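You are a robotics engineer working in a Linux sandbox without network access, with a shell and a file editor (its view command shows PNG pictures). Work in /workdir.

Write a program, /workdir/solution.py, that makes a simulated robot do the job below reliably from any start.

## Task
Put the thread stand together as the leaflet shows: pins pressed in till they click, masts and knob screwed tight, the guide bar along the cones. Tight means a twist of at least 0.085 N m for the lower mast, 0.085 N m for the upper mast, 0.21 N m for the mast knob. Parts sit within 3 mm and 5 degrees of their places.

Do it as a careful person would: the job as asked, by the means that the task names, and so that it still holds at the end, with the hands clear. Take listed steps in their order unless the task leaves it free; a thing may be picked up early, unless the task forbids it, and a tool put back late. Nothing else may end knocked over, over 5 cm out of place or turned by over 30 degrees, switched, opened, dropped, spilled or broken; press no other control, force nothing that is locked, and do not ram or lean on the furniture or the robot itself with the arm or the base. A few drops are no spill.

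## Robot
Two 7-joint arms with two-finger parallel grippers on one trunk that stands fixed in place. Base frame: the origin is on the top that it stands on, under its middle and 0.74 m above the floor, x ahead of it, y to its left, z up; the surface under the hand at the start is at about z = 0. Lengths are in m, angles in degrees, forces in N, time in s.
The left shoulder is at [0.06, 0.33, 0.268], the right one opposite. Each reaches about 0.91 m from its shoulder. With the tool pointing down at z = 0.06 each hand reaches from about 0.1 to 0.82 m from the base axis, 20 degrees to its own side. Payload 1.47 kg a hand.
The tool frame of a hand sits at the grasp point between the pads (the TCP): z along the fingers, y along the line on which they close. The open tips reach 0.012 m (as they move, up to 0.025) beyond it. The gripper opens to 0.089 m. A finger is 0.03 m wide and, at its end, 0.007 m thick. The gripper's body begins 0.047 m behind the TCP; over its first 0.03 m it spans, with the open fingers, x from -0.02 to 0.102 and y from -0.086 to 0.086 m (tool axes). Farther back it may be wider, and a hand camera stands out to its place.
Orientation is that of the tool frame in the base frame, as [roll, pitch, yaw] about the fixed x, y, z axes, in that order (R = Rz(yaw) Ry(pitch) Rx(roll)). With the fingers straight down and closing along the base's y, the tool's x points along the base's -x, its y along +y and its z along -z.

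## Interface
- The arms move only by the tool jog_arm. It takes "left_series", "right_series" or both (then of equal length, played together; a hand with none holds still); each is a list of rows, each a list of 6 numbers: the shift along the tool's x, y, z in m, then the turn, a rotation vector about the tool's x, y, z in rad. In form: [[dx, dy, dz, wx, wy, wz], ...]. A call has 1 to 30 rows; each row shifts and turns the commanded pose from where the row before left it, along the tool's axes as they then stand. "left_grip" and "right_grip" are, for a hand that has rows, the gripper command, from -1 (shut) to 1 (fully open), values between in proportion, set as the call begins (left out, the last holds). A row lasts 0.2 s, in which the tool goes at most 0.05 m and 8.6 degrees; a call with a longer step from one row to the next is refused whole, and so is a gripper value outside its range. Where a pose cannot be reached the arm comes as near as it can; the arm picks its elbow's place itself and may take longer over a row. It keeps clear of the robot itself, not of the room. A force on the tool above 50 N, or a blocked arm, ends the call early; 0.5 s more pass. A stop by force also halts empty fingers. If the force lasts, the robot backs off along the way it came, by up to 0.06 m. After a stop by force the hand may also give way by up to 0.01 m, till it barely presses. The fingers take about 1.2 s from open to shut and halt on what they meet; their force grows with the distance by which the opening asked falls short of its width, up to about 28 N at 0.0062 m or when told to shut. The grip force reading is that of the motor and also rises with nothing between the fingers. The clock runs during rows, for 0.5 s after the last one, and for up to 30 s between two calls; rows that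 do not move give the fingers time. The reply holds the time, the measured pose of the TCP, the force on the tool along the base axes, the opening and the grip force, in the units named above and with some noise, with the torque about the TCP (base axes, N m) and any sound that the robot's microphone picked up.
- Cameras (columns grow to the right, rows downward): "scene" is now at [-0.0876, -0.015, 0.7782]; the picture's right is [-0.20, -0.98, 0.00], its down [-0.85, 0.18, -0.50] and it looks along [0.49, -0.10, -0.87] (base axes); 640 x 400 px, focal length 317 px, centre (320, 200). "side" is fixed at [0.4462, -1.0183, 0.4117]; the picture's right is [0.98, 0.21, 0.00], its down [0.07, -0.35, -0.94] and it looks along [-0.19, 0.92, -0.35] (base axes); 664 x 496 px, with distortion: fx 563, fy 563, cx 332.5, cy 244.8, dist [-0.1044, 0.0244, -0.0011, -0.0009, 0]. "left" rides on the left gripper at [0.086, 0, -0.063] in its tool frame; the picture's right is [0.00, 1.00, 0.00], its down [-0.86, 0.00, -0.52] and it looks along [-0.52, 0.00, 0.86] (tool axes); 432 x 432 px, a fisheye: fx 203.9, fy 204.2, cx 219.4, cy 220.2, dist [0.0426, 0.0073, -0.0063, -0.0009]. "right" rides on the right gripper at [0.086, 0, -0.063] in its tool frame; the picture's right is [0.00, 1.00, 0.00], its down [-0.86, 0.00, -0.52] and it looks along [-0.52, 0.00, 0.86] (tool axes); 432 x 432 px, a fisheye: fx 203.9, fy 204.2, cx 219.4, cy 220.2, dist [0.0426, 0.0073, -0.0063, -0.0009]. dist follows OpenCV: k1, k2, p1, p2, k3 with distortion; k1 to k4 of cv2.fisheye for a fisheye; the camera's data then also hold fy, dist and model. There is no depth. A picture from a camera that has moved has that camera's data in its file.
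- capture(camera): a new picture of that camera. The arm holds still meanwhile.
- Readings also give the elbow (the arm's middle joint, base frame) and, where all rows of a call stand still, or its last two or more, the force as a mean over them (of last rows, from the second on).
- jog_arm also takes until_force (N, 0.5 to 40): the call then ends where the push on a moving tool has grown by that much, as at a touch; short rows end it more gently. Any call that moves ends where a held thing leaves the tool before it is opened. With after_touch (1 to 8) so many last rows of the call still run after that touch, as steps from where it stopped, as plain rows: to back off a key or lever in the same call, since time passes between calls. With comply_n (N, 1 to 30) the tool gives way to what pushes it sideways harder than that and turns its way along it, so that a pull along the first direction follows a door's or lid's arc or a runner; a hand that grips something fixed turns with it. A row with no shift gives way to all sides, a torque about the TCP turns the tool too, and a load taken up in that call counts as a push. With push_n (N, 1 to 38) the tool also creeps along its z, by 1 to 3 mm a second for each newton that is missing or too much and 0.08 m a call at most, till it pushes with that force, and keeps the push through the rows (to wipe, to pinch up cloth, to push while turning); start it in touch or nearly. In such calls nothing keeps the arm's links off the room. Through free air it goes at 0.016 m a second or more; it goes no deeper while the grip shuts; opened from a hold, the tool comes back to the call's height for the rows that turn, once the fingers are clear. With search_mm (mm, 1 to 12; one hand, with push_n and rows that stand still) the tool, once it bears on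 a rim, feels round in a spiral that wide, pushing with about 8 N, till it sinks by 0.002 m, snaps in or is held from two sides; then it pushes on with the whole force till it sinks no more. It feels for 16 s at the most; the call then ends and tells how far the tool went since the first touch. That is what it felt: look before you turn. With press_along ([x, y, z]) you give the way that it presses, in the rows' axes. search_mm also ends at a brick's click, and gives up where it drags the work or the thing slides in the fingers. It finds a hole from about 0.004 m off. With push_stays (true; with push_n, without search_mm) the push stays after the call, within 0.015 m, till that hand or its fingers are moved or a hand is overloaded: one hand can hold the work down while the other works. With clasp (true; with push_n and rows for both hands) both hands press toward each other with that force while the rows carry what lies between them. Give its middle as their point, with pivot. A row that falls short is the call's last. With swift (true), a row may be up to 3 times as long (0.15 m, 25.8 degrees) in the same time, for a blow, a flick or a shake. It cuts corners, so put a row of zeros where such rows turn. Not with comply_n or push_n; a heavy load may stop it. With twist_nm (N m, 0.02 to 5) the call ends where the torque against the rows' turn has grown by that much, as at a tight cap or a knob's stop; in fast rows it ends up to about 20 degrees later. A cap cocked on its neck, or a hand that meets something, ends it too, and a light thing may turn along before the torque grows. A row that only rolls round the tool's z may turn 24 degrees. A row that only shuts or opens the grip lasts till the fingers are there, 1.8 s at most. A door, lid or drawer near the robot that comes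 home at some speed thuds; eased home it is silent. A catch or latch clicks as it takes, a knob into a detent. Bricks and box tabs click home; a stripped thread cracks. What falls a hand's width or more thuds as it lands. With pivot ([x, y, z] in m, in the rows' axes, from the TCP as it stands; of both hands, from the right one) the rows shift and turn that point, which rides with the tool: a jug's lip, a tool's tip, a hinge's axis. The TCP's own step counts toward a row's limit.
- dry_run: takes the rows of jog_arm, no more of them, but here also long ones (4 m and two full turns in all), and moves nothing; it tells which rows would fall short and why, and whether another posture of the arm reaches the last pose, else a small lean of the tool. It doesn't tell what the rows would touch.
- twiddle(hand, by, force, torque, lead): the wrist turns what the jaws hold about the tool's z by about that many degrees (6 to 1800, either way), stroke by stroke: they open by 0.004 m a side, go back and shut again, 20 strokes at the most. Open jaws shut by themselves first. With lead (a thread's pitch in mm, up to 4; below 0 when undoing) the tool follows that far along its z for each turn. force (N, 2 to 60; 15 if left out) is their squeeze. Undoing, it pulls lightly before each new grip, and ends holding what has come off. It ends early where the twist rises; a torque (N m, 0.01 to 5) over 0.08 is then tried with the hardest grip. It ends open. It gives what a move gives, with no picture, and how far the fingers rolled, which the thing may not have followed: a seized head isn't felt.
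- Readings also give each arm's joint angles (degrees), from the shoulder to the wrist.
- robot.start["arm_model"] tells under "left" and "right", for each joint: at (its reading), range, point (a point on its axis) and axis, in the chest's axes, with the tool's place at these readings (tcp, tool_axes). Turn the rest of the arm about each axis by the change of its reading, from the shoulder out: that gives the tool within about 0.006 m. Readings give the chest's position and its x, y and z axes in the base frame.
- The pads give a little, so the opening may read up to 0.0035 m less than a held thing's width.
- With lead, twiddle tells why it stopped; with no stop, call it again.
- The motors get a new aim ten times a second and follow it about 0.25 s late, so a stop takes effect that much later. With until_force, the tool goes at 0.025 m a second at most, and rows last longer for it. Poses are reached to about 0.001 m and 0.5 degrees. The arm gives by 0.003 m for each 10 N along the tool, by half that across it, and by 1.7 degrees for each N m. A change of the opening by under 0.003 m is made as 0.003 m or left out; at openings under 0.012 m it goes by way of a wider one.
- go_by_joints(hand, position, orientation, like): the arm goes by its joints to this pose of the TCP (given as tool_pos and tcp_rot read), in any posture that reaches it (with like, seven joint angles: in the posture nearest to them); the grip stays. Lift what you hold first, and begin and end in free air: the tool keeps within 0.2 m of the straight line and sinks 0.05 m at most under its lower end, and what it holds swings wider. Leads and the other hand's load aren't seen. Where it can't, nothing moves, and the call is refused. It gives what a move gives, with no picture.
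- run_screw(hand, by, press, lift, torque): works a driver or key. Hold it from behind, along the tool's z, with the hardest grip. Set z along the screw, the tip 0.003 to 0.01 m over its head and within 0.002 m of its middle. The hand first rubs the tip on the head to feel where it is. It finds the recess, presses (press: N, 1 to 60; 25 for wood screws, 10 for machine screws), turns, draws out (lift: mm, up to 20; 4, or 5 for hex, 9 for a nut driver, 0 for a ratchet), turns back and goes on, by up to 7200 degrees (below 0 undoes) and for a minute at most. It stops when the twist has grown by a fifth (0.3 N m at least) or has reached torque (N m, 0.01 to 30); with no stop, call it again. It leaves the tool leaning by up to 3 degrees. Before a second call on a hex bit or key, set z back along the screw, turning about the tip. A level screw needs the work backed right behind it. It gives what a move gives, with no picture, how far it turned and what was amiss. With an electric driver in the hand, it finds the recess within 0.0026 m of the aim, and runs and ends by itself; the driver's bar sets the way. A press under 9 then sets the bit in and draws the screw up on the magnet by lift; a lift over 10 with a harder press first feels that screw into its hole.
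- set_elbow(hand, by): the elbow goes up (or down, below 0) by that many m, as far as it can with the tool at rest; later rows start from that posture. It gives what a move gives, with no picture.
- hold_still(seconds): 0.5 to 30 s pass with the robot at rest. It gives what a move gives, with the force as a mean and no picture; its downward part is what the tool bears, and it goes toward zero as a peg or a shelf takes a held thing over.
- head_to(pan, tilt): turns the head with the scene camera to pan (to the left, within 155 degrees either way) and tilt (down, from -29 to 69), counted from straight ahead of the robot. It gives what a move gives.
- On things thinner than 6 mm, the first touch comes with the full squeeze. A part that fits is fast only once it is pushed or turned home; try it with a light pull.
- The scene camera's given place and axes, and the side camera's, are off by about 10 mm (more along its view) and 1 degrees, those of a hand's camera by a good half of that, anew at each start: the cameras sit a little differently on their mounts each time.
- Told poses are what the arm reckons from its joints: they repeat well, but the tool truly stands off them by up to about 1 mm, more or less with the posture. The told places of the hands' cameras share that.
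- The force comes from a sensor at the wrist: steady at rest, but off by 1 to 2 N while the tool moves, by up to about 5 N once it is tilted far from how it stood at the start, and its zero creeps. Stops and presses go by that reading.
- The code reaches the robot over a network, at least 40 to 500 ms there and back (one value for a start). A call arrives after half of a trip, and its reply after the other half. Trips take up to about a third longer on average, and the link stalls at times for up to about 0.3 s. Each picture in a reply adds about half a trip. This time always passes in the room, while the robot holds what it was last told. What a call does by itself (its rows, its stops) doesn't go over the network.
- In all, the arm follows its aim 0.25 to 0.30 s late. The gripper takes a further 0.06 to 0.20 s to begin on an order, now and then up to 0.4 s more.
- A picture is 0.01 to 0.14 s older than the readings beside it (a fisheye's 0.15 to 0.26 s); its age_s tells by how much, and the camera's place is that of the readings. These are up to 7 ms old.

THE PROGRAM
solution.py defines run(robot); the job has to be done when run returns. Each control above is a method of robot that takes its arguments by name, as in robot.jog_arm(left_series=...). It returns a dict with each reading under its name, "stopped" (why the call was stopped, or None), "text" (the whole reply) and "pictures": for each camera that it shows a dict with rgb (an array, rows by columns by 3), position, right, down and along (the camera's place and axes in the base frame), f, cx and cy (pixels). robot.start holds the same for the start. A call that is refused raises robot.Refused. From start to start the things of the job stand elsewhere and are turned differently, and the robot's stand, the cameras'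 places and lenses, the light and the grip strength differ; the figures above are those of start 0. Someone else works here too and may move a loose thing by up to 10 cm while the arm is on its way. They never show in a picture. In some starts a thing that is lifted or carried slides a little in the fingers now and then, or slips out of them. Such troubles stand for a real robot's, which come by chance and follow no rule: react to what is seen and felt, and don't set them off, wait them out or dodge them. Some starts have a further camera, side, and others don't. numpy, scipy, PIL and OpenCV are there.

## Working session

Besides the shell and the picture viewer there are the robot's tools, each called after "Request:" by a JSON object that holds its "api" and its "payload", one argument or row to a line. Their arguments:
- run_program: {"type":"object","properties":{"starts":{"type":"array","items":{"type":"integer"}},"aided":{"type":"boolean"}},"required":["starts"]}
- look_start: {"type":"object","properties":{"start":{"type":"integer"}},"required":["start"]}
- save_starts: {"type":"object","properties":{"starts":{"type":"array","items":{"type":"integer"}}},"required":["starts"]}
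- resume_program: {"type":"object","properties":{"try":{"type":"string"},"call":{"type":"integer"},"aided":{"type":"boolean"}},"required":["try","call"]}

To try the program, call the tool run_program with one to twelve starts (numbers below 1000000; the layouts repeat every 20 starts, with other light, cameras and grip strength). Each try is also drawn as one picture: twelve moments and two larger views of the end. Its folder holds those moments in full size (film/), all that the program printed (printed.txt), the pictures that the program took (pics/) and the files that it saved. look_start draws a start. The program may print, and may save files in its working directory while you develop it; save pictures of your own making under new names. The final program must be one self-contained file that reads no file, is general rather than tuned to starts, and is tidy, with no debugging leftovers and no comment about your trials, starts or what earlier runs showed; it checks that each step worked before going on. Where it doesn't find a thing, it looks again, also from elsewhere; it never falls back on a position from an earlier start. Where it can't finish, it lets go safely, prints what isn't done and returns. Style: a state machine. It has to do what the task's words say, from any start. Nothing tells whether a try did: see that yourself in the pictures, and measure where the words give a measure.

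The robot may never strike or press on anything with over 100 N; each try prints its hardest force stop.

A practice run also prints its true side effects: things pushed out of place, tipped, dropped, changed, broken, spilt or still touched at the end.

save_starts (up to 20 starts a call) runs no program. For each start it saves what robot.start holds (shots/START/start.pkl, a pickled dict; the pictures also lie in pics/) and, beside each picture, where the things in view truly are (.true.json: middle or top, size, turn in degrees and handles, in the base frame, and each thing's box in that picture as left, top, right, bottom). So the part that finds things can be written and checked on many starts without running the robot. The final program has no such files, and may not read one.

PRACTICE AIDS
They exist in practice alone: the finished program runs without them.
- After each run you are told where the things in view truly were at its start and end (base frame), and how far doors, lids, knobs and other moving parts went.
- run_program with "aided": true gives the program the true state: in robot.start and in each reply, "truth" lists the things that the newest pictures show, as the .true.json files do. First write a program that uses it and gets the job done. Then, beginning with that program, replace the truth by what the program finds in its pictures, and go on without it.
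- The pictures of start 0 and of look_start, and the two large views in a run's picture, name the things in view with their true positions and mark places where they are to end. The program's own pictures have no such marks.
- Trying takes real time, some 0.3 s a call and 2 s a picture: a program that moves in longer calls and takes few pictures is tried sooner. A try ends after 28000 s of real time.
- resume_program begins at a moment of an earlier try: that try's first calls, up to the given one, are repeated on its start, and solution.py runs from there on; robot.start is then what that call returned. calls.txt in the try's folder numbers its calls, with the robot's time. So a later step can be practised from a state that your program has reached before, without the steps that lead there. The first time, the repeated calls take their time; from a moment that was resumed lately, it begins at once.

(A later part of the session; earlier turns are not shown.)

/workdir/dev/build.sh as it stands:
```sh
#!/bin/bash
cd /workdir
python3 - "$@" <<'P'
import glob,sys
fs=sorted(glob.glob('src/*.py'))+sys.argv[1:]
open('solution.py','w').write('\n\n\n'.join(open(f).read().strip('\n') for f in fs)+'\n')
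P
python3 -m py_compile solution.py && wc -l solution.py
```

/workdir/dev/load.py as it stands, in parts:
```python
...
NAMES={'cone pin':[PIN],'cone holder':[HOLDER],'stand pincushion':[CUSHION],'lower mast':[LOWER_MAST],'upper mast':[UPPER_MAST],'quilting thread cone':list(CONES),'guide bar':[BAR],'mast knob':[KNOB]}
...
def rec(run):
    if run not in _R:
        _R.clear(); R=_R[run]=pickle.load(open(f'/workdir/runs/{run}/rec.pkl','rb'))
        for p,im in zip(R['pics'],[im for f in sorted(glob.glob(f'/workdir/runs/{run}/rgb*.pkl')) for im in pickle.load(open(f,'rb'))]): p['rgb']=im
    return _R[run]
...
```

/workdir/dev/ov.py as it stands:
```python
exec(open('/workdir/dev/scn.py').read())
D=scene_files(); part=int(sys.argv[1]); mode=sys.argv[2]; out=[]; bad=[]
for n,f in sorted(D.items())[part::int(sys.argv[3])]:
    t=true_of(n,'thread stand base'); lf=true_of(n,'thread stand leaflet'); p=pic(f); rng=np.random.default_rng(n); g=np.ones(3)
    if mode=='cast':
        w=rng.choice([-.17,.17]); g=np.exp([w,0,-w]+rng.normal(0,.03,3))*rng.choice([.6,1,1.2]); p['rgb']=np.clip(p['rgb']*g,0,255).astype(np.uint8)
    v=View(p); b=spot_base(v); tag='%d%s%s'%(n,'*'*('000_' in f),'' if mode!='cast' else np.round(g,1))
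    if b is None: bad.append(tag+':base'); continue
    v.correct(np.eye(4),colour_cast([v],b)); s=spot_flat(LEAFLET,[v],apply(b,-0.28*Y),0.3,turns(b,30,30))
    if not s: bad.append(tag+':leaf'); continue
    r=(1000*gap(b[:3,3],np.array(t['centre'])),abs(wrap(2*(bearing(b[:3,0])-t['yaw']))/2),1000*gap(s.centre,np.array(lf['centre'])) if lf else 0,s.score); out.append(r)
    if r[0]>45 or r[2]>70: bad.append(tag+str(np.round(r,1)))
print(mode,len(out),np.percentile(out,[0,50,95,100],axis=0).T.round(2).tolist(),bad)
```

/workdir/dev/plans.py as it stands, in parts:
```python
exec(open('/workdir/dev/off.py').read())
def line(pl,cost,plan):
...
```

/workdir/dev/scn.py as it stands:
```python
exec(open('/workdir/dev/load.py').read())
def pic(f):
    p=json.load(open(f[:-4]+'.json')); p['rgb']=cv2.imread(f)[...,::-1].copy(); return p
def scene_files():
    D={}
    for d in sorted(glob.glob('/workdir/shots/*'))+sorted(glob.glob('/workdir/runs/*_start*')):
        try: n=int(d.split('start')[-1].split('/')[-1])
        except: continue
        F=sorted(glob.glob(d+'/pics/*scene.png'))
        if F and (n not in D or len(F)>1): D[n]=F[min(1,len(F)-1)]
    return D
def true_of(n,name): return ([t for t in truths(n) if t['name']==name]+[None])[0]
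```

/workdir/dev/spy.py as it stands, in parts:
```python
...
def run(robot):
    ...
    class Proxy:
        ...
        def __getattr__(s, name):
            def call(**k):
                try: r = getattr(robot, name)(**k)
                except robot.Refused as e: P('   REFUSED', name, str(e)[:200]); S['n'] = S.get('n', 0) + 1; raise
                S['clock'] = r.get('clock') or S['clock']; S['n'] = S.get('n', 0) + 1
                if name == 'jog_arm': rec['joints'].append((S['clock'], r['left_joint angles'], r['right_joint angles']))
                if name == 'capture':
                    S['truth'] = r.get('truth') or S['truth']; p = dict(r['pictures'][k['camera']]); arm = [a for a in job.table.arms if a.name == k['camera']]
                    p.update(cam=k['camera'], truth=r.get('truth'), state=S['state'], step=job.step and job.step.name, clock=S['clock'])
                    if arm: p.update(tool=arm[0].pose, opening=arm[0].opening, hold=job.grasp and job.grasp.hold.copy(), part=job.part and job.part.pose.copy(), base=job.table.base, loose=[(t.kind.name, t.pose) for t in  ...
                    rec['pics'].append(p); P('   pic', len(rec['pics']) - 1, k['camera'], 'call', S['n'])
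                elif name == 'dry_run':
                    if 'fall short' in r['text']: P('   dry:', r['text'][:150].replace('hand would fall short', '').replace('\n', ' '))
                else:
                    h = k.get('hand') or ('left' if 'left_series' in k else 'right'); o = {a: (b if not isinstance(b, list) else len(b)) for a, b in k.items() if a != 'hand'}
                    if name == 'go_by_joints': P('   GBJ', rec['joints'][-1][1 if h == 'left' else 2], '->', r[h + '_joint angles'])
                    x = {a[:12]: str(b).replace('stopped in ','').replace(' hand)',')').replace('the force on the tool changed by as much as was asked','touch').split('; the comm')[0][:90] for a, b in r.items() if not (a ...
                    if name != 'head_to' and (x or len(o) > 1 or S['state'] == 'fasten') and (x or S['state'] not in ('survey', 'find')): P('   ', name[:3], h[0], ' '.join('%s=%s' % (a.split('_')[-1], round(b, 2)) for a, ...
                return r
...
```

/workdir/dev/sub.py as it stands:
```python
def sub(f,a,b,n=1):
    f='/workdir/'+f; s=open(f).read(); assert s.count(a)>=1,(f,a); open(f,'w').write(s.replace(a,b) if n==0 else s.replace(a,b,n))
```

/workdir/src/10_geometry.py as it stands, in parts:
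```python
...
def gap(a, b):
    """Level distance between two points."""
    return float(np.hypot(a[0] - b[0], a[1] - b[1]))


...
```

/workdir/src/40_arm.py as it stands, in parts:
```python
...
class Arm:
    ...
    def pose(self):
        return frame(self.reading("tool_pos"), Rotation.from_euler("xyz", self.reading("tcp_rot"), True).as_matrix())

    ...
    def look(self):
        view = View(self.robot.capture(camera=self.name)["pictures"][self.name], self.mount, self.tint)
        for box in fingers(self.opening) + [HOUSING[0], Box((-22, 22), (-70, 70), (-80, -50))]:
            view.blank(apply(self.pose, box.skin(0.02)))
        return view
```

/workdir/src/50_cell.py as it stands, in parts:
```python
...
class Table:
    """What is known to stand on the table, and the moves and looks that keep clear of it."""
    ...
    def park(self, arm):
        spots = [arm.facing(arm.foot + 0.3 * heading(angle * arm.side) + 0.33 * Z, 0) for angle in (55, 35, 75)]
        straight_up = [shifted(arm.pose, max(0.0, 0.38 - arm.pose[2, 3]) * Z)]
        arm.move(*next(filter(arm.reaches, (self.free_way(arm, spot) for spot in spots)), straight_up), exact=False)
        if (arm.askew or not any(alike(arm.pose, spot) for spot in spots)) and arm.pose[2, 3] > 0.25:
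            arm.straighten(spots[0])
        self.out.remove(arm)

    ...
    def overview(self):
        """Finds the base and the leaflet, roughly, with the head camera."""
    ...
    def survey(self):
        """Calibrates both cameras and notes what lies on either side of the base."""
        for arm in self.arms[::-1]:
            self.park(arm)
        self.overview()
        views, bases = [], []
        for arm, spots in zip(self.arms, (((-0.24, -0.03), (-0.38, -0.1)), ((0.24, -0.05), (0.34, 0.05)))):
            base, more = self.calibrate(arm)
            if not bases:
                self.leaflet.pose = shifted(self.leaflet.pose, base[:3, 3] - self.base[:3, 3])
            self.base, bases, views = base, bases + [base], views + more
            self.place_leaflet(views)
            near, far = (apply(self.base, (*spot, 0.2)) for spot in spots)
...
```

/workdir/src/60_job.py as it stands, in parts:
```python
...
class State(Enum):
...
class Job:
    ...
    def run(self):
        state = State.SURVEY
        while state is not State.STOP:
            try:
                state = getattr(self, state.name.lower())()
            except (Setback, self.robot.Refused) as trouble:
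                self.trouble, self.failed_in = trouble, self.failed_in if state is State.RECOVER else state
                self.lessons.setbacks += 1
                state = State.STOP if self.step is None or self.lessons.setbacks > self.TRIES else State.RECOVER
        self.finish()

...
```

View /tmp/m.png

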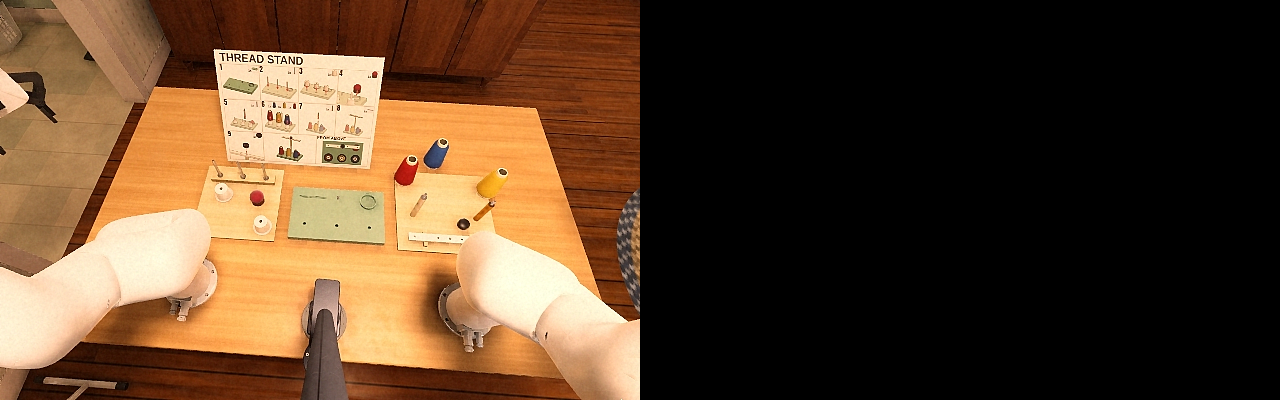

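```bash
cd /workdir; cat > dev/svc.py <<'E'
exec(open('/workdir/dev/off.py').read())
for a in sys.argv[1:]:
    run,w,e=a.split(':'); w,e=float(w),float(e); R=rec(run); g=np.exp([w,0,-w*.8])*e; t0=time.time()
    P=[p for p in R['pics'] if p['state']=='survey']; Q={c:[p for p in P if p['cam']==c] for c in('left','right','scene')}
    truth=list({(t['name'],tuple(t['centre'])):t for p in P for t in p['truth'] or []}.values())
    class Bot(Fake):
        def capture(s,camera):
            p=dict(Q[camera].pop(0)); p['rgb']=np.clip(p['rgb']*g,0,255).astype(np.uint8); return dict(pictures={camera:p})
    T=Table(Bot(R)); T.park=lambda arm:None
    def look_at(arm,point,roll):
        if not Q[arm.name]: return None
        p=Q[arm.name][0]; arm.readings[arm.name+'_tool_pos']=p['tool'][:3,3]; arm.readings[arm.name+'_tcp_rot']=Rotation.from_matrix(p['tool'][:3,:3]).as_euler('xyz',True); return arm.look()
    T.look_at=look_at
    try: T.survey()
    except Exception as x: print(a,'FAIL',repr(x)); continue
    s=''
    for t in truth:
        if t['name'] in NAMES:
            c=[x for x in T.loose if x.kind in NAMES[t['name']] and np.linalg.norm(x.centre-t['centre'])<.005]
            s+=' %s%s'%(c[0].kind.name[:4] if c else t['name'].upper(),'%.0f'%(100*c[0].score) if c else '!!')
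    print(a,'base %.1f'%(1000*gap(T.base[:3,3],R['base'][:3,3])),'leaf %.0f'%(1000*gap(T.leaflet.pose[:3,3],R['leaflet'][:3,3])),'boards',len(T.boards),'n',len(T.loose),s,'%.0fs'%(time.time()-t0),flush=True)
E
export OMP_NUM_THREADS=1 OPENBLAS_NUM_THREADS=1; (timeout 240 python dev/svc.py 031_start52:0:1 031_start52:.14:1 032_start66:-.14:.7 032_start45:.17:1.1 032_start48:-.14:1.1 > /tmp/w1.txt 2>&1 & timeout 240 python dev/svc.py 032_start43:0:1 032_start43:.17:1 032_start43:-.17:1.1 032_start49:.17:.65 032_start40:0:1.2 > /tmp/w2.txt 2>&1; wait); cat /tmp/w1.txt /tmp/w2.txt
```

```text
031_start52:0:1 base 0.0 leaf 0 boards 2 n 14  hold85 red 86 hold92 yell63 hold86 blue73 pinc81 guid84 pin55 pin55 pin61 lowe63 uppe68 knob56 54s
031_start52:.14:1 base 0.1 leaf 0 boards 1 n 14  hold85 red 87 hold91 yell64 hold86 blue66 pinc74 guid86 pin53 pin55 pin59 lowe57 uppe64 knob54 55s
032_start66:-.14:.7 base 0.0 leaf 0 boards 2 n 14  hold95 red 90 hold91 yell59 hold86 blue83 pinc77 guid83 pin62 pin66 pin61 lowe70 uppe70 knob68 55s
032_start45:.17:1.1 base 0.2 leaf 0 boards 2 n 14  hold90 red 85 hold88 yell44 hold93 blue79 pinc86 guid91 pin56 pin57 pin58 lowe67 uppe69 knob85 51s
032_start43:0:1 base 0.0 leaf 0 boards 2 n 14  hold94 red 94 hold91 yell59 hold96 blue78 pinc81 guid90 pin60 pin66 pin72 lowe64 uppe74 knob74 54s
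032_start43:.17:1 base 0.1 leaf 0 boards 2 n 14  hold94 red 94 hold91 yell59 hold95 blue78 pinc81 guid89 pin58 pin65 pin70 lowe64 uppe76 knob71 53s
032_start43:-.17:1.1 base 0.0 leaf 0 boards 2 n 14  hold94 red 94 hold91 yell59 hold95 blue79 pinc81 guid91 pin59 pin65 pin73 lowe65 uppe75 knob73 55s
032_start49:.17:.65 base 0.0 leaf 0 boards 2 n 13  CONE HOLDER!! red 81 hold84 yell60 hold83 blue73 pinc82 guid86 pin61 pin59 pin63 lowe68 uppe68 knob63 52s
```

```bash
cd /workdir && cat > /tmp/e.py <<'E'
exec(open('dev/sub.py').read())
sub('src/60_job.py','''                state = State.STOP if self.step is None or self.lessons.setbacks > self.TRIES else State.RECOVER
''','''                state = State.RECOVER if self.step else State.SURVEY
                if self.lessons.setbacks > self.TRIES or all(step.part for step in self.steps):
                    state = State.STOP
''')
sub('src/50_cell.py','''        for arm in self.arms[::-1]:
            self.park(arm)
        self.overview()''','''        for arm in self.out[::-1]:
            self.park(arm)
        self.overview()''')
E
python /tmp/e.py; grep -n "self.step = \|self.step is None" src/60_job.py
```

```text
29:        self.step = self.arm = self.grasp = self.place = self.trouble = self.failed_in = None
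124:        self.step = next((step for step in self.steps if not step.part), None)
125:        if not self.reviewed and (self.step is None or self.step.kind is BAR):
127:        if self.step is None or self.repairs > self.REPAIRS:
```

```bash
cd /workdir && cat > /tmp/e.py <<'E'
exec(open('dev/sub.py').read())
sub('src/60_job.py','''                state = State.RECOVER if self.step else State.SURVEY
                if self.lessons.setbacks > self.TRIES or all(step.part for step in self.steps):
                    state = State.STOP
''','''                if self.lessons.setbacks > self.TRIES:
                    state = State.STOP
                elif state is not State.SURVEY:
                    state = State.RECOVER if self.step else State.STOP
''')
E
python /tmp/e.py; dev/build.sh; python -c "import solution"; awk 'length>120{print FILENAME": "FNR}' src/*; cp solution.py bak/solution_046_untested.py
```

```text
2142 solution.py
```

Request:
{"api": "run_program", "payload": {
  "starts": [221,222,224,226,227,229,230,231]
}}

```text
start 221: the program ran to its end; ended at 1356 s after 450 calls; force stops 0; side effects: none; picture: runs/047_start221/film.png
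truly, at the start (base frame, m): thread stand base middle [0.237, -0.134, 0.017], turned -98.0 degrees; cone holder middle [0.274, 0.211, 0.026], turned -139.0 degrees; quilting thread cone middle [0.432, -0.487, 0.022], turned -112.0 degrees; cone holder middle [0.238, 0.138, 0.026], turned -98.0 degrees; quilting thread cone middle [0.268, -0.516, 0.058], turned -122.0 degrees; cone holder middle [0.216, 0.065, 0.026], turned -98.0 degrees; quilting thread cone middle [0.403, -0.358, 0.043], turned 131.0 degrees; stand pincushion middle [0.411, 0.009, 0.023], turned 100.0 degrees; guide bar middle [0.147, -0.415, 0.022], turned -98.0 degrees; cone pin middle [0.376, 0.185, 0.053], turned -98.0 degrees; cone pin middle [0.367, 0.121, 0.053], turned -98.0 degrees; cone pin middle [0.359, 0.057, 0.053], turned -98.0 degrees; lower mast middle [0.227, -0.34, 0.067], turned -98.0 degrees; upper mast middle [0.205, -0.508, 0.06], turned -98.0 degrees; mast knob middle [0.214, -0.424, 0.019], turned -98.0 degrees; thread stand leaflet middle [0.545, -0.175, 0.133], turned -97.0 degrees
truly, at the end (base frame, m): thread stand base middle [0.237, -0.134, 0.017], turned -98.0 degrees; cone holder middle [0.191, -0.214, 0.041], turned -129.0 degrees; quilting thread cone middle [0.214, -0.045, 0.076], turned 156.0 degrees; cone holder middle [0.202, -0.13, 0.041], turned -119.0 degrees; quilting thread cone middle [0.202, -0.131, 0.076], turned -29.0 degrees; cone holder middle [0.214, -0.046, 0.041], turned -111.0 degrees; quilting thread cone middle [0.191, -0.213, 0.076], turned -87.0 degrees; stand pincushion middle [0.266, -0.221, 0.039], turned 97.0 degrees; guide bar middle [0.282, -0.14, 0.209], turned -98.0 degrees; cone pin middle [0.191, -0.214, 0.051], turned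 165.0 degrees; cone pin middle [0.203, -0.13, 0.051], turned -134.0 degrees; cone pin middle [0.214, -0.045, 0.051], turned -122.0 degrees; lower mast middle [0.282, -0.14, 0.079], turned -79.0 degrees; upper mast middle [0.282, -0.14, 0.172], turned -2.0 degrees; mast knob middle [0.282, -0.14, 0.224], turned -40.0 degrees; cone board middle [0.234, -0.426, 0.011], turned -98.0 degrees
Setback with the pincushion: the part is not in its place
Setback with the guide bar: stopped in row 22 (right hand): the held thing left the tool; the commanded pose is now the measured one
The thread stand is together.

start 222: the program ran to its end; ended at 1169 s after 404 calls; force stops 0; side effects: none; picture: runs/047_start222/film.png
truly, at the start (base frame, m): thread stand base middle [0.314, -0.101, 0.017], turned -83.0 degrees; cone holder middle [0.103, 0.239, 0.018], turned 77.0 degrees; quilting thread cone middle [0.494, -0.362, 0.058], turned 35.0 degrees; cone holder middle [0.254, 0.177, 0.026], turned -82.0 degrees; quilting thread cone middle [0.494, -0.492, 0.058], turned -40.0 degrees; cone holder middle [0.253, 0.101, 0.026], turned -82.0 degrees; quilting thread cone middle [0.492, -0.157, 0.022], turned -8.0 degrees; stand pincushion middle [0.346, 0.09, 0.027], turned -20.0 degrees; guide bar middle [0.296, -0.395, 0.022], turned -83.0 degrees; cone pin middle [0.373, 0.26, 0.053], turned -82.0 degrees; cone pin middle [0.382, 0.195, 0.053], turned -82.0 degrees; cone pin middle [0.392, 0.131, 0.053], turned -82.0 degrees; lower mast middle [0.356, -0.302, 0.067], turned -83.0 degrees; upper mast middle [0.376, -0.471, 0.06], turned -83.0 degrees; mast knob middle [0.38, -0.514, 0.019], turned -83.0 degrees; pin board middle [0.313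, 0.185, 0.011], turned -82.0 degrees
truly, at the end (base frame, m): thread stand base middle [0.314, -0.101, 0.017], turned -83.0 degrees; cone holder middle [0.29, -0.19, 0.041], turned 172.0 degrees; quilting thread cone middle [0.268, -0.021, 0.076], turned 87.0 degrees; cone holder middle [0.184, -0.096, 0.018], turned -112.0 degrees; quilting thread cone middle [0.279, -0.105, 0.07], turned 122.0 degrees; cone holder middle [0.269, -0.021, 0.041], turned -92.0 degrees; quilting thread cone middle [0.29, -0.19, 0.076], turned -21.0 degrees; stand pincushion middle [0.363, -0.177, 0.039], turned -47.0 degrees; guide bar middle [0.359, -0.096, 0.209], turned 97.0 degrees; cone pin middle [0.279, -0.105, 0.051], turned -131.0 degrees; cone pin middle [0.29, -0.189, 0.051], turned -120.0 degrees; cone pin middle [0.269, -0.021, 0.051], turned -108.0 degrees; lower mast middle [0.359, -0.095, 0.079], turned -52.0 degrees; upper mast middle [0.359, -0.095, 0.172], turned -14.0 degrees; mast knob middle [0.359, -0.095, 0.224], turned -40.0 degrees; cone board middle [0.384, -0.384, 0.011], turned -83.0 degrees
Setback with the yellow cone: stopped in row 5 (right hand): the held thing left the tool; the commanded pose is now the measured one
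Setback with the yellow cone: the part does not go on
The thread stand is together.

start 224: the program ran to its end; ended at 1204 s after 433 calls; force stops 0; side effects: none; picture: runs/047_start224/film.png
truly, at the start (base frame, m): thread stand base middle [0.257, -0.081, 0.017], turned -86.0 degrees; cone holder middle [0.197, 0.315, 0.022], turned 12.0 degrees; quilting thread cone middle [0.507, -0.361, 0.022], turned -100.0 degrees; cone holder middle [0.222, 0.189, 0.026], turned -80.0 degrees; quilting thread cone middle [0.368, -0.473, 0.058], turned -48.0 degrees; cone holder middle [0.224, 0.113, 0.026], turned -80.0 degrees; quilting thread cone middle [0.341, -0.37, 0.058], turned -45.0 degrees; stand pincushion middle [0.286, 0.181, 0.027], turned 91.0 degrees; guide bar middle [0.223, -0.374, 0.022], turned -86.0 degrees; cone pin middle [0.338, 0.276, 0.053], turned -80.0 degrees; cone pin middle [0.35, 0.212, 0.053], turned -80.0 degrees; cone pin middle [0.362, 0.148, 0.053], turned -80.0 degrees; lower mast middle [0.287, -0.284, 0.067], turned -86.0 degrees; upper mast middle [0.298, -0.454, 0.06], turned -86.0 degrees; mast knob middle [0.301, -0.514, 0.014], turned -148.0 degrees; thread stand leaflet middle [0.538, -0.03, 0.133], turned -87.0 degrees
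truly, at the end (base frame, m): thread stand base middle [0.257, -0.081, 0.017], turned -86.0 degrees; cone holder middle [0.228, -0.167, 0.041], turned 8.0 degrees; quilting thread cone middle [0.216, 0.001, 0.076], turned 151.0 degrees; cone holder middle [0.222, -0.082, 0.041], turned -101.0 degrees; quilting thread cone middle [0.224, -0.082, 0.076], turned 33.0 degrees; cone holder middle [0.217, 0.002, 0.041], turned -109.0 degrees; quilting thread cone middle [0.227, -0.168, 0.076], turned 8.0 degrees; stand pincushion middle [0.302, -0.161, 0.039], turned 66.0 degrees; guide bar middle [0.302, -0.078, 0.209], turned 93.0 degrees; cone pin middle [0.228, -0.168, 0.051], turned -136.0 degrees; cone pin middle [0.222, -0.083, 0.051], turned -123.0 degrees; cone pin middle [0.217, 0.002, 0.051], turned -110.0 degrees; lower mast middle [0.302, -0.078, 0.079], turned -53.0 degrees; upper mast middle [0.302, -0.078, 0.172], turned -11.0 degrees; mast knob middle [0.302, -0.078, 0.224], turned -18.0 degrees; cone board middle [0.311, -0.368, 0.011], turned -86.0 degrees
Setback with the red cone: the part does not go on
Setback with the red cone: the part does not go on
The thread stand is together.

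start 226: the program ran to its end; ended at 1341 s after 1478 calls; force stops 0; side effects: none; picture: runs/047_start226/film.png
truly, at the start (base frame, m): thread stand base middle [0.26, -0.154, 0.017], turned -92.0 degrees; cone holder middle [0.109, 0.195, 0.018], turned 55.0 degrees; quilting thread cone middle [0.387, -0.427, 0.058], turned -6.0 degrees; cone holder middle [0.417, 0.087, 0.023], turned 9.0 degrees; quilting thread cone middle [0.434, -0.637, 0.022], turned 36.0 degrees; cone holder middle [0.219, 0.042, 0.026], turned -92.0 degrees; quilting thread cone middle [0.4, -0.348, 0.058], turned 115.0 degrees; stand pincushion middle [0.308, 0.034, 0.027], turned -133.0 degrees; guide bar middle [0.199, -0.443, 0.022], turned -92.0 degrees; cone pin middle [0.365, 0.178, 0.053], turned -92.0 degrees; cone pin middle [0.363, 0.113, 0.053], turned -92.0 degrees; cone pin middle [0.361, 0.048, 0.053], turned -92.0 degrees; lower mast middle [0.272, -0.36, 0.067], turned -92.0 degrees; upper mast middle [0.267, -0.529, 0.06], turned -92.0 degrees; mast knob middle [0.241, -0.609, 0.011], turned 11.0 degrees; pin board middle [0.293, 0.115, 0.011], turned -92.0 degrees
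truly, at the end (base frame, m): thread stand base middle [0.261, -0.154, 0.017], turned -92.0 degrees; cone holder middle [0.226, -0.154, 0.041], turned 96.0 degrees; quilting thread cone middle [0.228, -0.069, 0.076], turned 67.0 degrees; cone holder middle [0.228, -0.069, 0.041], turned 112.0 degrees; quilting thread cone middle [0.225, -0.154, 0.076], turned 167.0 degrees; cone holder middle [0.224, -0.238, 0.041], turned -123.0 degrees; quilting thread cone middle [0.222, -0.238, 0.076], turned 147.0 degrees; stand pincushion middle [0.298, -0.237, 0.039], turned -164.0 degrees; guide bar middle [0.306, -0.157, 0.209], turned 88.0 degrees; cone pin middle [0.223, -0.238, 0.051], turned -139.0 degrees; cone pin middle [0.226, -0.153, 0.051], turned -92.0 degrees; cone pin middle [0.228, -0.068, 0.051], turned -107.0 degrees; lower mast middle [0.306, -0.156, 0.079], turned -49.0 degrees; upper mast middle [0.306, -0.156, 0.172], turned -18.0 degrees; mast knob middle [0.306, -0.156, 0.224], turned 89.0 degrees; cone board middle [0.287, -0.445, 0.011], turned -92.0 degrees
Setback with the left holder: the right arm fell short
Setback with the middle holder: there is no way to take the holder
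The thread stand is together.

start 227: the program ran to its end; ended at 1074 s after 373 calls; force stops 0; side effects: none; picture: runs/047_start227/film.png
truly, at the start (base frame, m): thread stand base middle [0.271, -0.134, 0.017], turned -91.0 degrees; cone holder middle [0.123, 0.245, 0.018], turned -77.0 degrees; quilting thread cone middle [0.463, -0.429, 0.05], turned 124.0 degrees; cone holder middle [0.323, 0.212, 0.026], turned -176.0 degrees; quilting thread cone middle [0.396, -0.521, 0.058], turned 148.0 degrees; cone holder middle [0.246, 0.045, 0.026], turned 1.0 degrees; quilting thread cone middle [0.452, -0.246, 0.022], turned 176.0 degrees; stand pincushion middle [0.312, 0.039, 0.027], turned -82.0 degrees; guide bar middle [0.213, -0.423, 0.022], turned -91.0 degrees; cone pin middle [0.372, 0.199, 0.053], turned -91.0 degrees; cone pin middle [0.371, 0.134, 0.053], turned -91.0 degrees; cone pin middle [0.37, 0.069, 0.053], turned -91.0 degrees; lower mast middle [0.284, -0.339, 0.067], turned -91.0 degrees; upper mast middle [0.281, -0.509, 0.06], turned -91.0 degrees; mast knob middle [0.258, -0.453, 0.019], turned -77.0 degrees; pin board middle [0.301, 0.135, 0.011], turned -91.0 degrees
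truly, at the end (base frame, m): thread stand base middle [0.271, -0.134, 0.017], turned -91.0 degrees; cone holder middle [0.234, -0.218, 0.041], turned 21.0 degrees; quilting thread cone middle [0.236, -0.049, 0.076], turned -162.0 degrees; cone holder middle [0.236, -0.134, 0.041], turned 142.0 degrees; quilting thread cone middle [0.235, -0.135, 0.077], turned -128.0 degrees; cone holder middle [0.237, -0.049, 0.041], turned 5.0 degrees; quilting thread cone middle [0.233, -0.219, 0.076], turned 156.0 degrees; stand pincushion middle [0.309, -0.217, 0.039], turned -110.0 degrees; guide bar middle [0.315, -0.134, 0.209], turned 89.0 degrees; cone pin middle [0.234, -0.218, 0.051], turned -136.0 degrees; cone pin middle [0.237, -0.048, 0.051], turned -123.0 degrees; cone pin middle [0.236, -0.133, 0.051], turned -92.0 degrees; lower mast middle [0.316, -0.135, 0.079], turned -45.0 degrees; upper mast middle [0.316, -0.135, 0.172], turned -14.0 degrees; mast knob middle [0.316, -0.135, 0.224], turned -40.0 degrees; cone board middle [0.3, -0.425, 0.011], turned -91.0 degrees
The thread stand is together.

start 229: the program ran to its end; ended at 1268 s after 418 calls; force stops 0; side effects: none; picture: runs/047_start229/film.png
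truly, at the start (base frame, m): thread stand base middle [0.25, 0.034, 0.017], turned -84.0 degrees; cone holder middle [0.041, 0.431, 0.018], turned -82.0 degrees; quilting thread cone middle [0.396, -0.242, 0.058], turned -84.0 degrees; cone holder middle [0.221, 0.335, 0.026], turned 21.0 degrees; quilting thread cone middle [0.398, -0.445, 0.022], turned 8.0 degrees; cone holder middle [0.181, 0.223, 0.026], turned -84.0 degrees; quilting thread cone middle [0.386, -0.15, 0.058], turned -84.0 degrees; stand pincushion middle [0.255, 0.237, 0.027], turned -64.0 degrees; guide bar middle [0.229, -0.26, 0.022], turned -84.0 degrees; cone pin middle [0.307, 0.377, 0.053], turned -84.0 degrees; cone pin middle [0.314, 0.313, 0.053], turned -84.0 degrees; cone pin middle [0.321, 0.248, 0.053], turned -84.0 degrees; lower mast middle [0.289, -0.168, 0.067], turned -84.0 degrees; upper mast middle [0.308, -0.337, 0.06], turned -84.0 degrees; mast knob middle [0.28, -0.424, 0.011], turned -3.0 degrees; thread stand leaflet middle [0.507, 0.135, 0.133], turned -85.0 degrees
truly, at the end (base frame, m): thread stand base middle [0.25, 0.034, 0.017], turned -84.0 degrees; cone holder middle [0.225, -0.054, 0.041], turned 161.0 degrees; quilting thread cone middle [0.205, 0.113, 0.076], turned -34.0 degrees; cone holder middle [0.214, 0.03, 0.041], turned -49.0 degrees; quilting thread cone middle [0.214, 0.031, 0.076], turned 176.0 degrees; cone holder middle [0.205, 0.114, 0.041], turned -112.0 degrees; quilting thread cone middle [0.224, -0.056, 0.077], turned -64.0 degrees; stand pincushion middle [0.299, -0.043, 0.039], turned -95.0 degrees; guide bar middle [0.295, 0.039, 0.209], turned -83.0 degrees; cone pin middle [0.224, -0.054, 0.051], turned -167.0 degrees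; cone pin middle [0.215, 0.03, 0.051], turned -136.0 degrees; cone pin middle [0.206, 0.115, 0.051], turned -122.0 degrees; lower mast middle [0.294, 0.039, 0.079], turned -54.0 degrees; upper mast middle [0.294, 0.039, 0.172], turned -27.0 degrees; mast knob middle [0.294, 0.039, 0.224], turned 47.0 degrees; pin board middle [0.245, 0.305, 0.011], turned -84.0 degrees
Setback with the pincushion: the fingers did not close on the part
The thread stand is together.

start 230: the program ran to its end; ended at 1122 s after 375 calls; force stops 0; side effects: none; picture: runs/047_start230/film.png
truly, at the start (base frame, m): thread stand base middle [0.272, -0.011, 0.017], turned -88.0 degrees; cone holder middle [0.131, 0.418, 0.018], turned 10.0 degrees; quilting thread cone middle [0.405, -0.192, 0.058], turned 126.0 degrees; cone holder middle [0.303, 0.307, 0.026], turned 104.0 degrees; quilting thread cone middle [0.389, -0.42, 0.058], turned -115.0 degrees; cone holder middle [0.219, 0.183, 0.026], turned -88.0 degrees; quilting thread cone middle [0.478, -0.28, 0.05], turned -94.0 degrees; stand pincushion middle [0.294, 0.209, 0.027], turned 23.0 degrees; guide bar middle [0.228, -0.302, 0.022], turned -88.0 degrees; cone pin middle [0.357, 0.327, 0.053], turned -88.0 degrees; cone pin middle [0.359, 0.262, 0.053], turned -88.0 degrees; cone pin middle [0.361, 0.197, 0.053], turned -88.0 degrees; lower mast middle [0.295, -0.215, 0.067], turned -88.0 degrees; upper mast middle [0.3, -0.385, 0.06], turned -88.0 degrees; mast knob middle [0.275, -0.344, 0.019], turned -174.0 degrees; thread stand leaflet middle [0.523, 0.118, 0.133], turned -88.0 degrees
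truly, at the end (base frame, m): thread stand base middle [0.272, -0.011, 0.017], turned -88.0 degrees; cone holder middle [0.239, -0.096, 0.041], turned -49.0 degrees; quilting thread cone middle [0.235, 0.075, 0.076], turned 175.0 degrees; cone holder middle [0.237, -0.012, 0.041], turned 52.0 degrees; quilting thread cone middle [0.236, -0.012, 0.076], turned -38.0 degrees; cone holder middle [0.235, 0.074, 0.041], turned -95.0 degrees; quilting thread cone middle [0.24, -0.096, 0.076], turned -49.0 degrees; stand pincushion middle [0.314, -0.092, 0.039], turned -6.0 degrees; guide bar middle [0.316, -0.008, 0.209], turned 92.0 degrees; cone pin middle [0.24, -0.097, 0.051], turned -160.0 degrees; cone pin middle [0.237, -0.012, 0.051], turned -132.0 degrees; cone pin middle [0.234, 0.073, 0.051], turned -118.0 degrees; lower mast middle [0.317, -0.009, 0.079], turned -59.0 degrees; upper mast middle [0.317, -0.009, 0.172], turned -25.0 degrees; mast knob middle [0.317, -0.009, 0.224], turned -139.0 degrees; cone board middle [0.316, -0.299, 0.011], turned -88.0 degrees
The thread stand is together.

start 231: the program ran to its end; ended at 1039 s after 360 calls; force stops 0; side effects: none; picture: runs/047_start231/film.png
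truly, at the start (base frame, m): thread stand base middle [0.279, -0.027, 0.017], turned -82.0 degrees; cone holder middle [0.214, 0.397, 0.018], turned 39.0 degrees; quilting thread cone middle [0.466, -0.279, 0.058], turned -165.0 degrees; cone holder middle [0.282, 0.188, 0.026], turned 47.0 degrees; quilting thread cone middle [0.486, -0.393, 0.058], turned -51.0 degrees; cone holder middle [0.205, 0.159, 0.026], turned -82.0 degrees; quilting thread cone middle [0.466, -0.112, 0.022], turned 8.0 degrees; stand pincushion middle [0.254, 0.322, 0.027], turned -166.0 degrees; guide bar middle [0.269, -0.322, 0.022], turned -82.0 degrees; cone pin middle [0.325, 0.318, 0.053], turned -82.0 degrees; cone pin middle [0.335, 0.253, 0.053], turned -82.0 degrees; cone pin middle [0.344, 0.189, 0.053], turned -82.0 degrees; lower mast middle [0.326, -0.228, 0.067], turned -82.0 degrees; upper mast middle [0.35, -0.396, 0.06], turned -82.0 degrees; mast knob middle [0.336, -0.312, 0.019], turned -82.0 degrees; thread stand leaflet middle [0.576, 0.003, 0.133], turned -80.0 degrees
truly, at the end (base frame, m): thread stand base middle [0.28, -0.027, 0.017], turned -82.0 degrees; cone holder middle [0.257, -0.117, 0.041], turned -20.0 degrees; quilting thread cone middle [0.233, 0.051, 0.076], turned -111.0 degrees; cone holder middle [0.245, -0.032, 0.041], turned 15.0 degrees; quilting thread cone middle [0.245, -0.032, 0.076], turned 16.0 degrees; cone holder middle [0.233, 0.052, 0.041], turned -85.0 degrees; quilting thread cone middle [0.258, -0.117, 0.076], turned -51.0 degrees; stand pincushion middle [0.331, -0.103, 0.039], turned 159.0 degrees; guide bar middle [0.324, -0.02, 0.209], turned -81.0 degrees; cone pin middle [0.257, -0.117, 0.051], turned -148.0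 degrees; cone pin middle [0.245, -0.032, 0.051], turned -134.0 degrees; cone pin middle [0.233, 0.052, 0.051], turned -118.0 degrees; lower mast middle [0.324, -0.021, 0.079], turned -75.0 degrees; upper mast middle [0.324, -0.021, 0.172], turned -15.0 degrees; mast knob middle [0.324, -0.021, 0.224], turned -68.0 degrees; cone board middle [0.356, -0.309, 0.011], turned -82.0 degrees
The thread stand is together.
```

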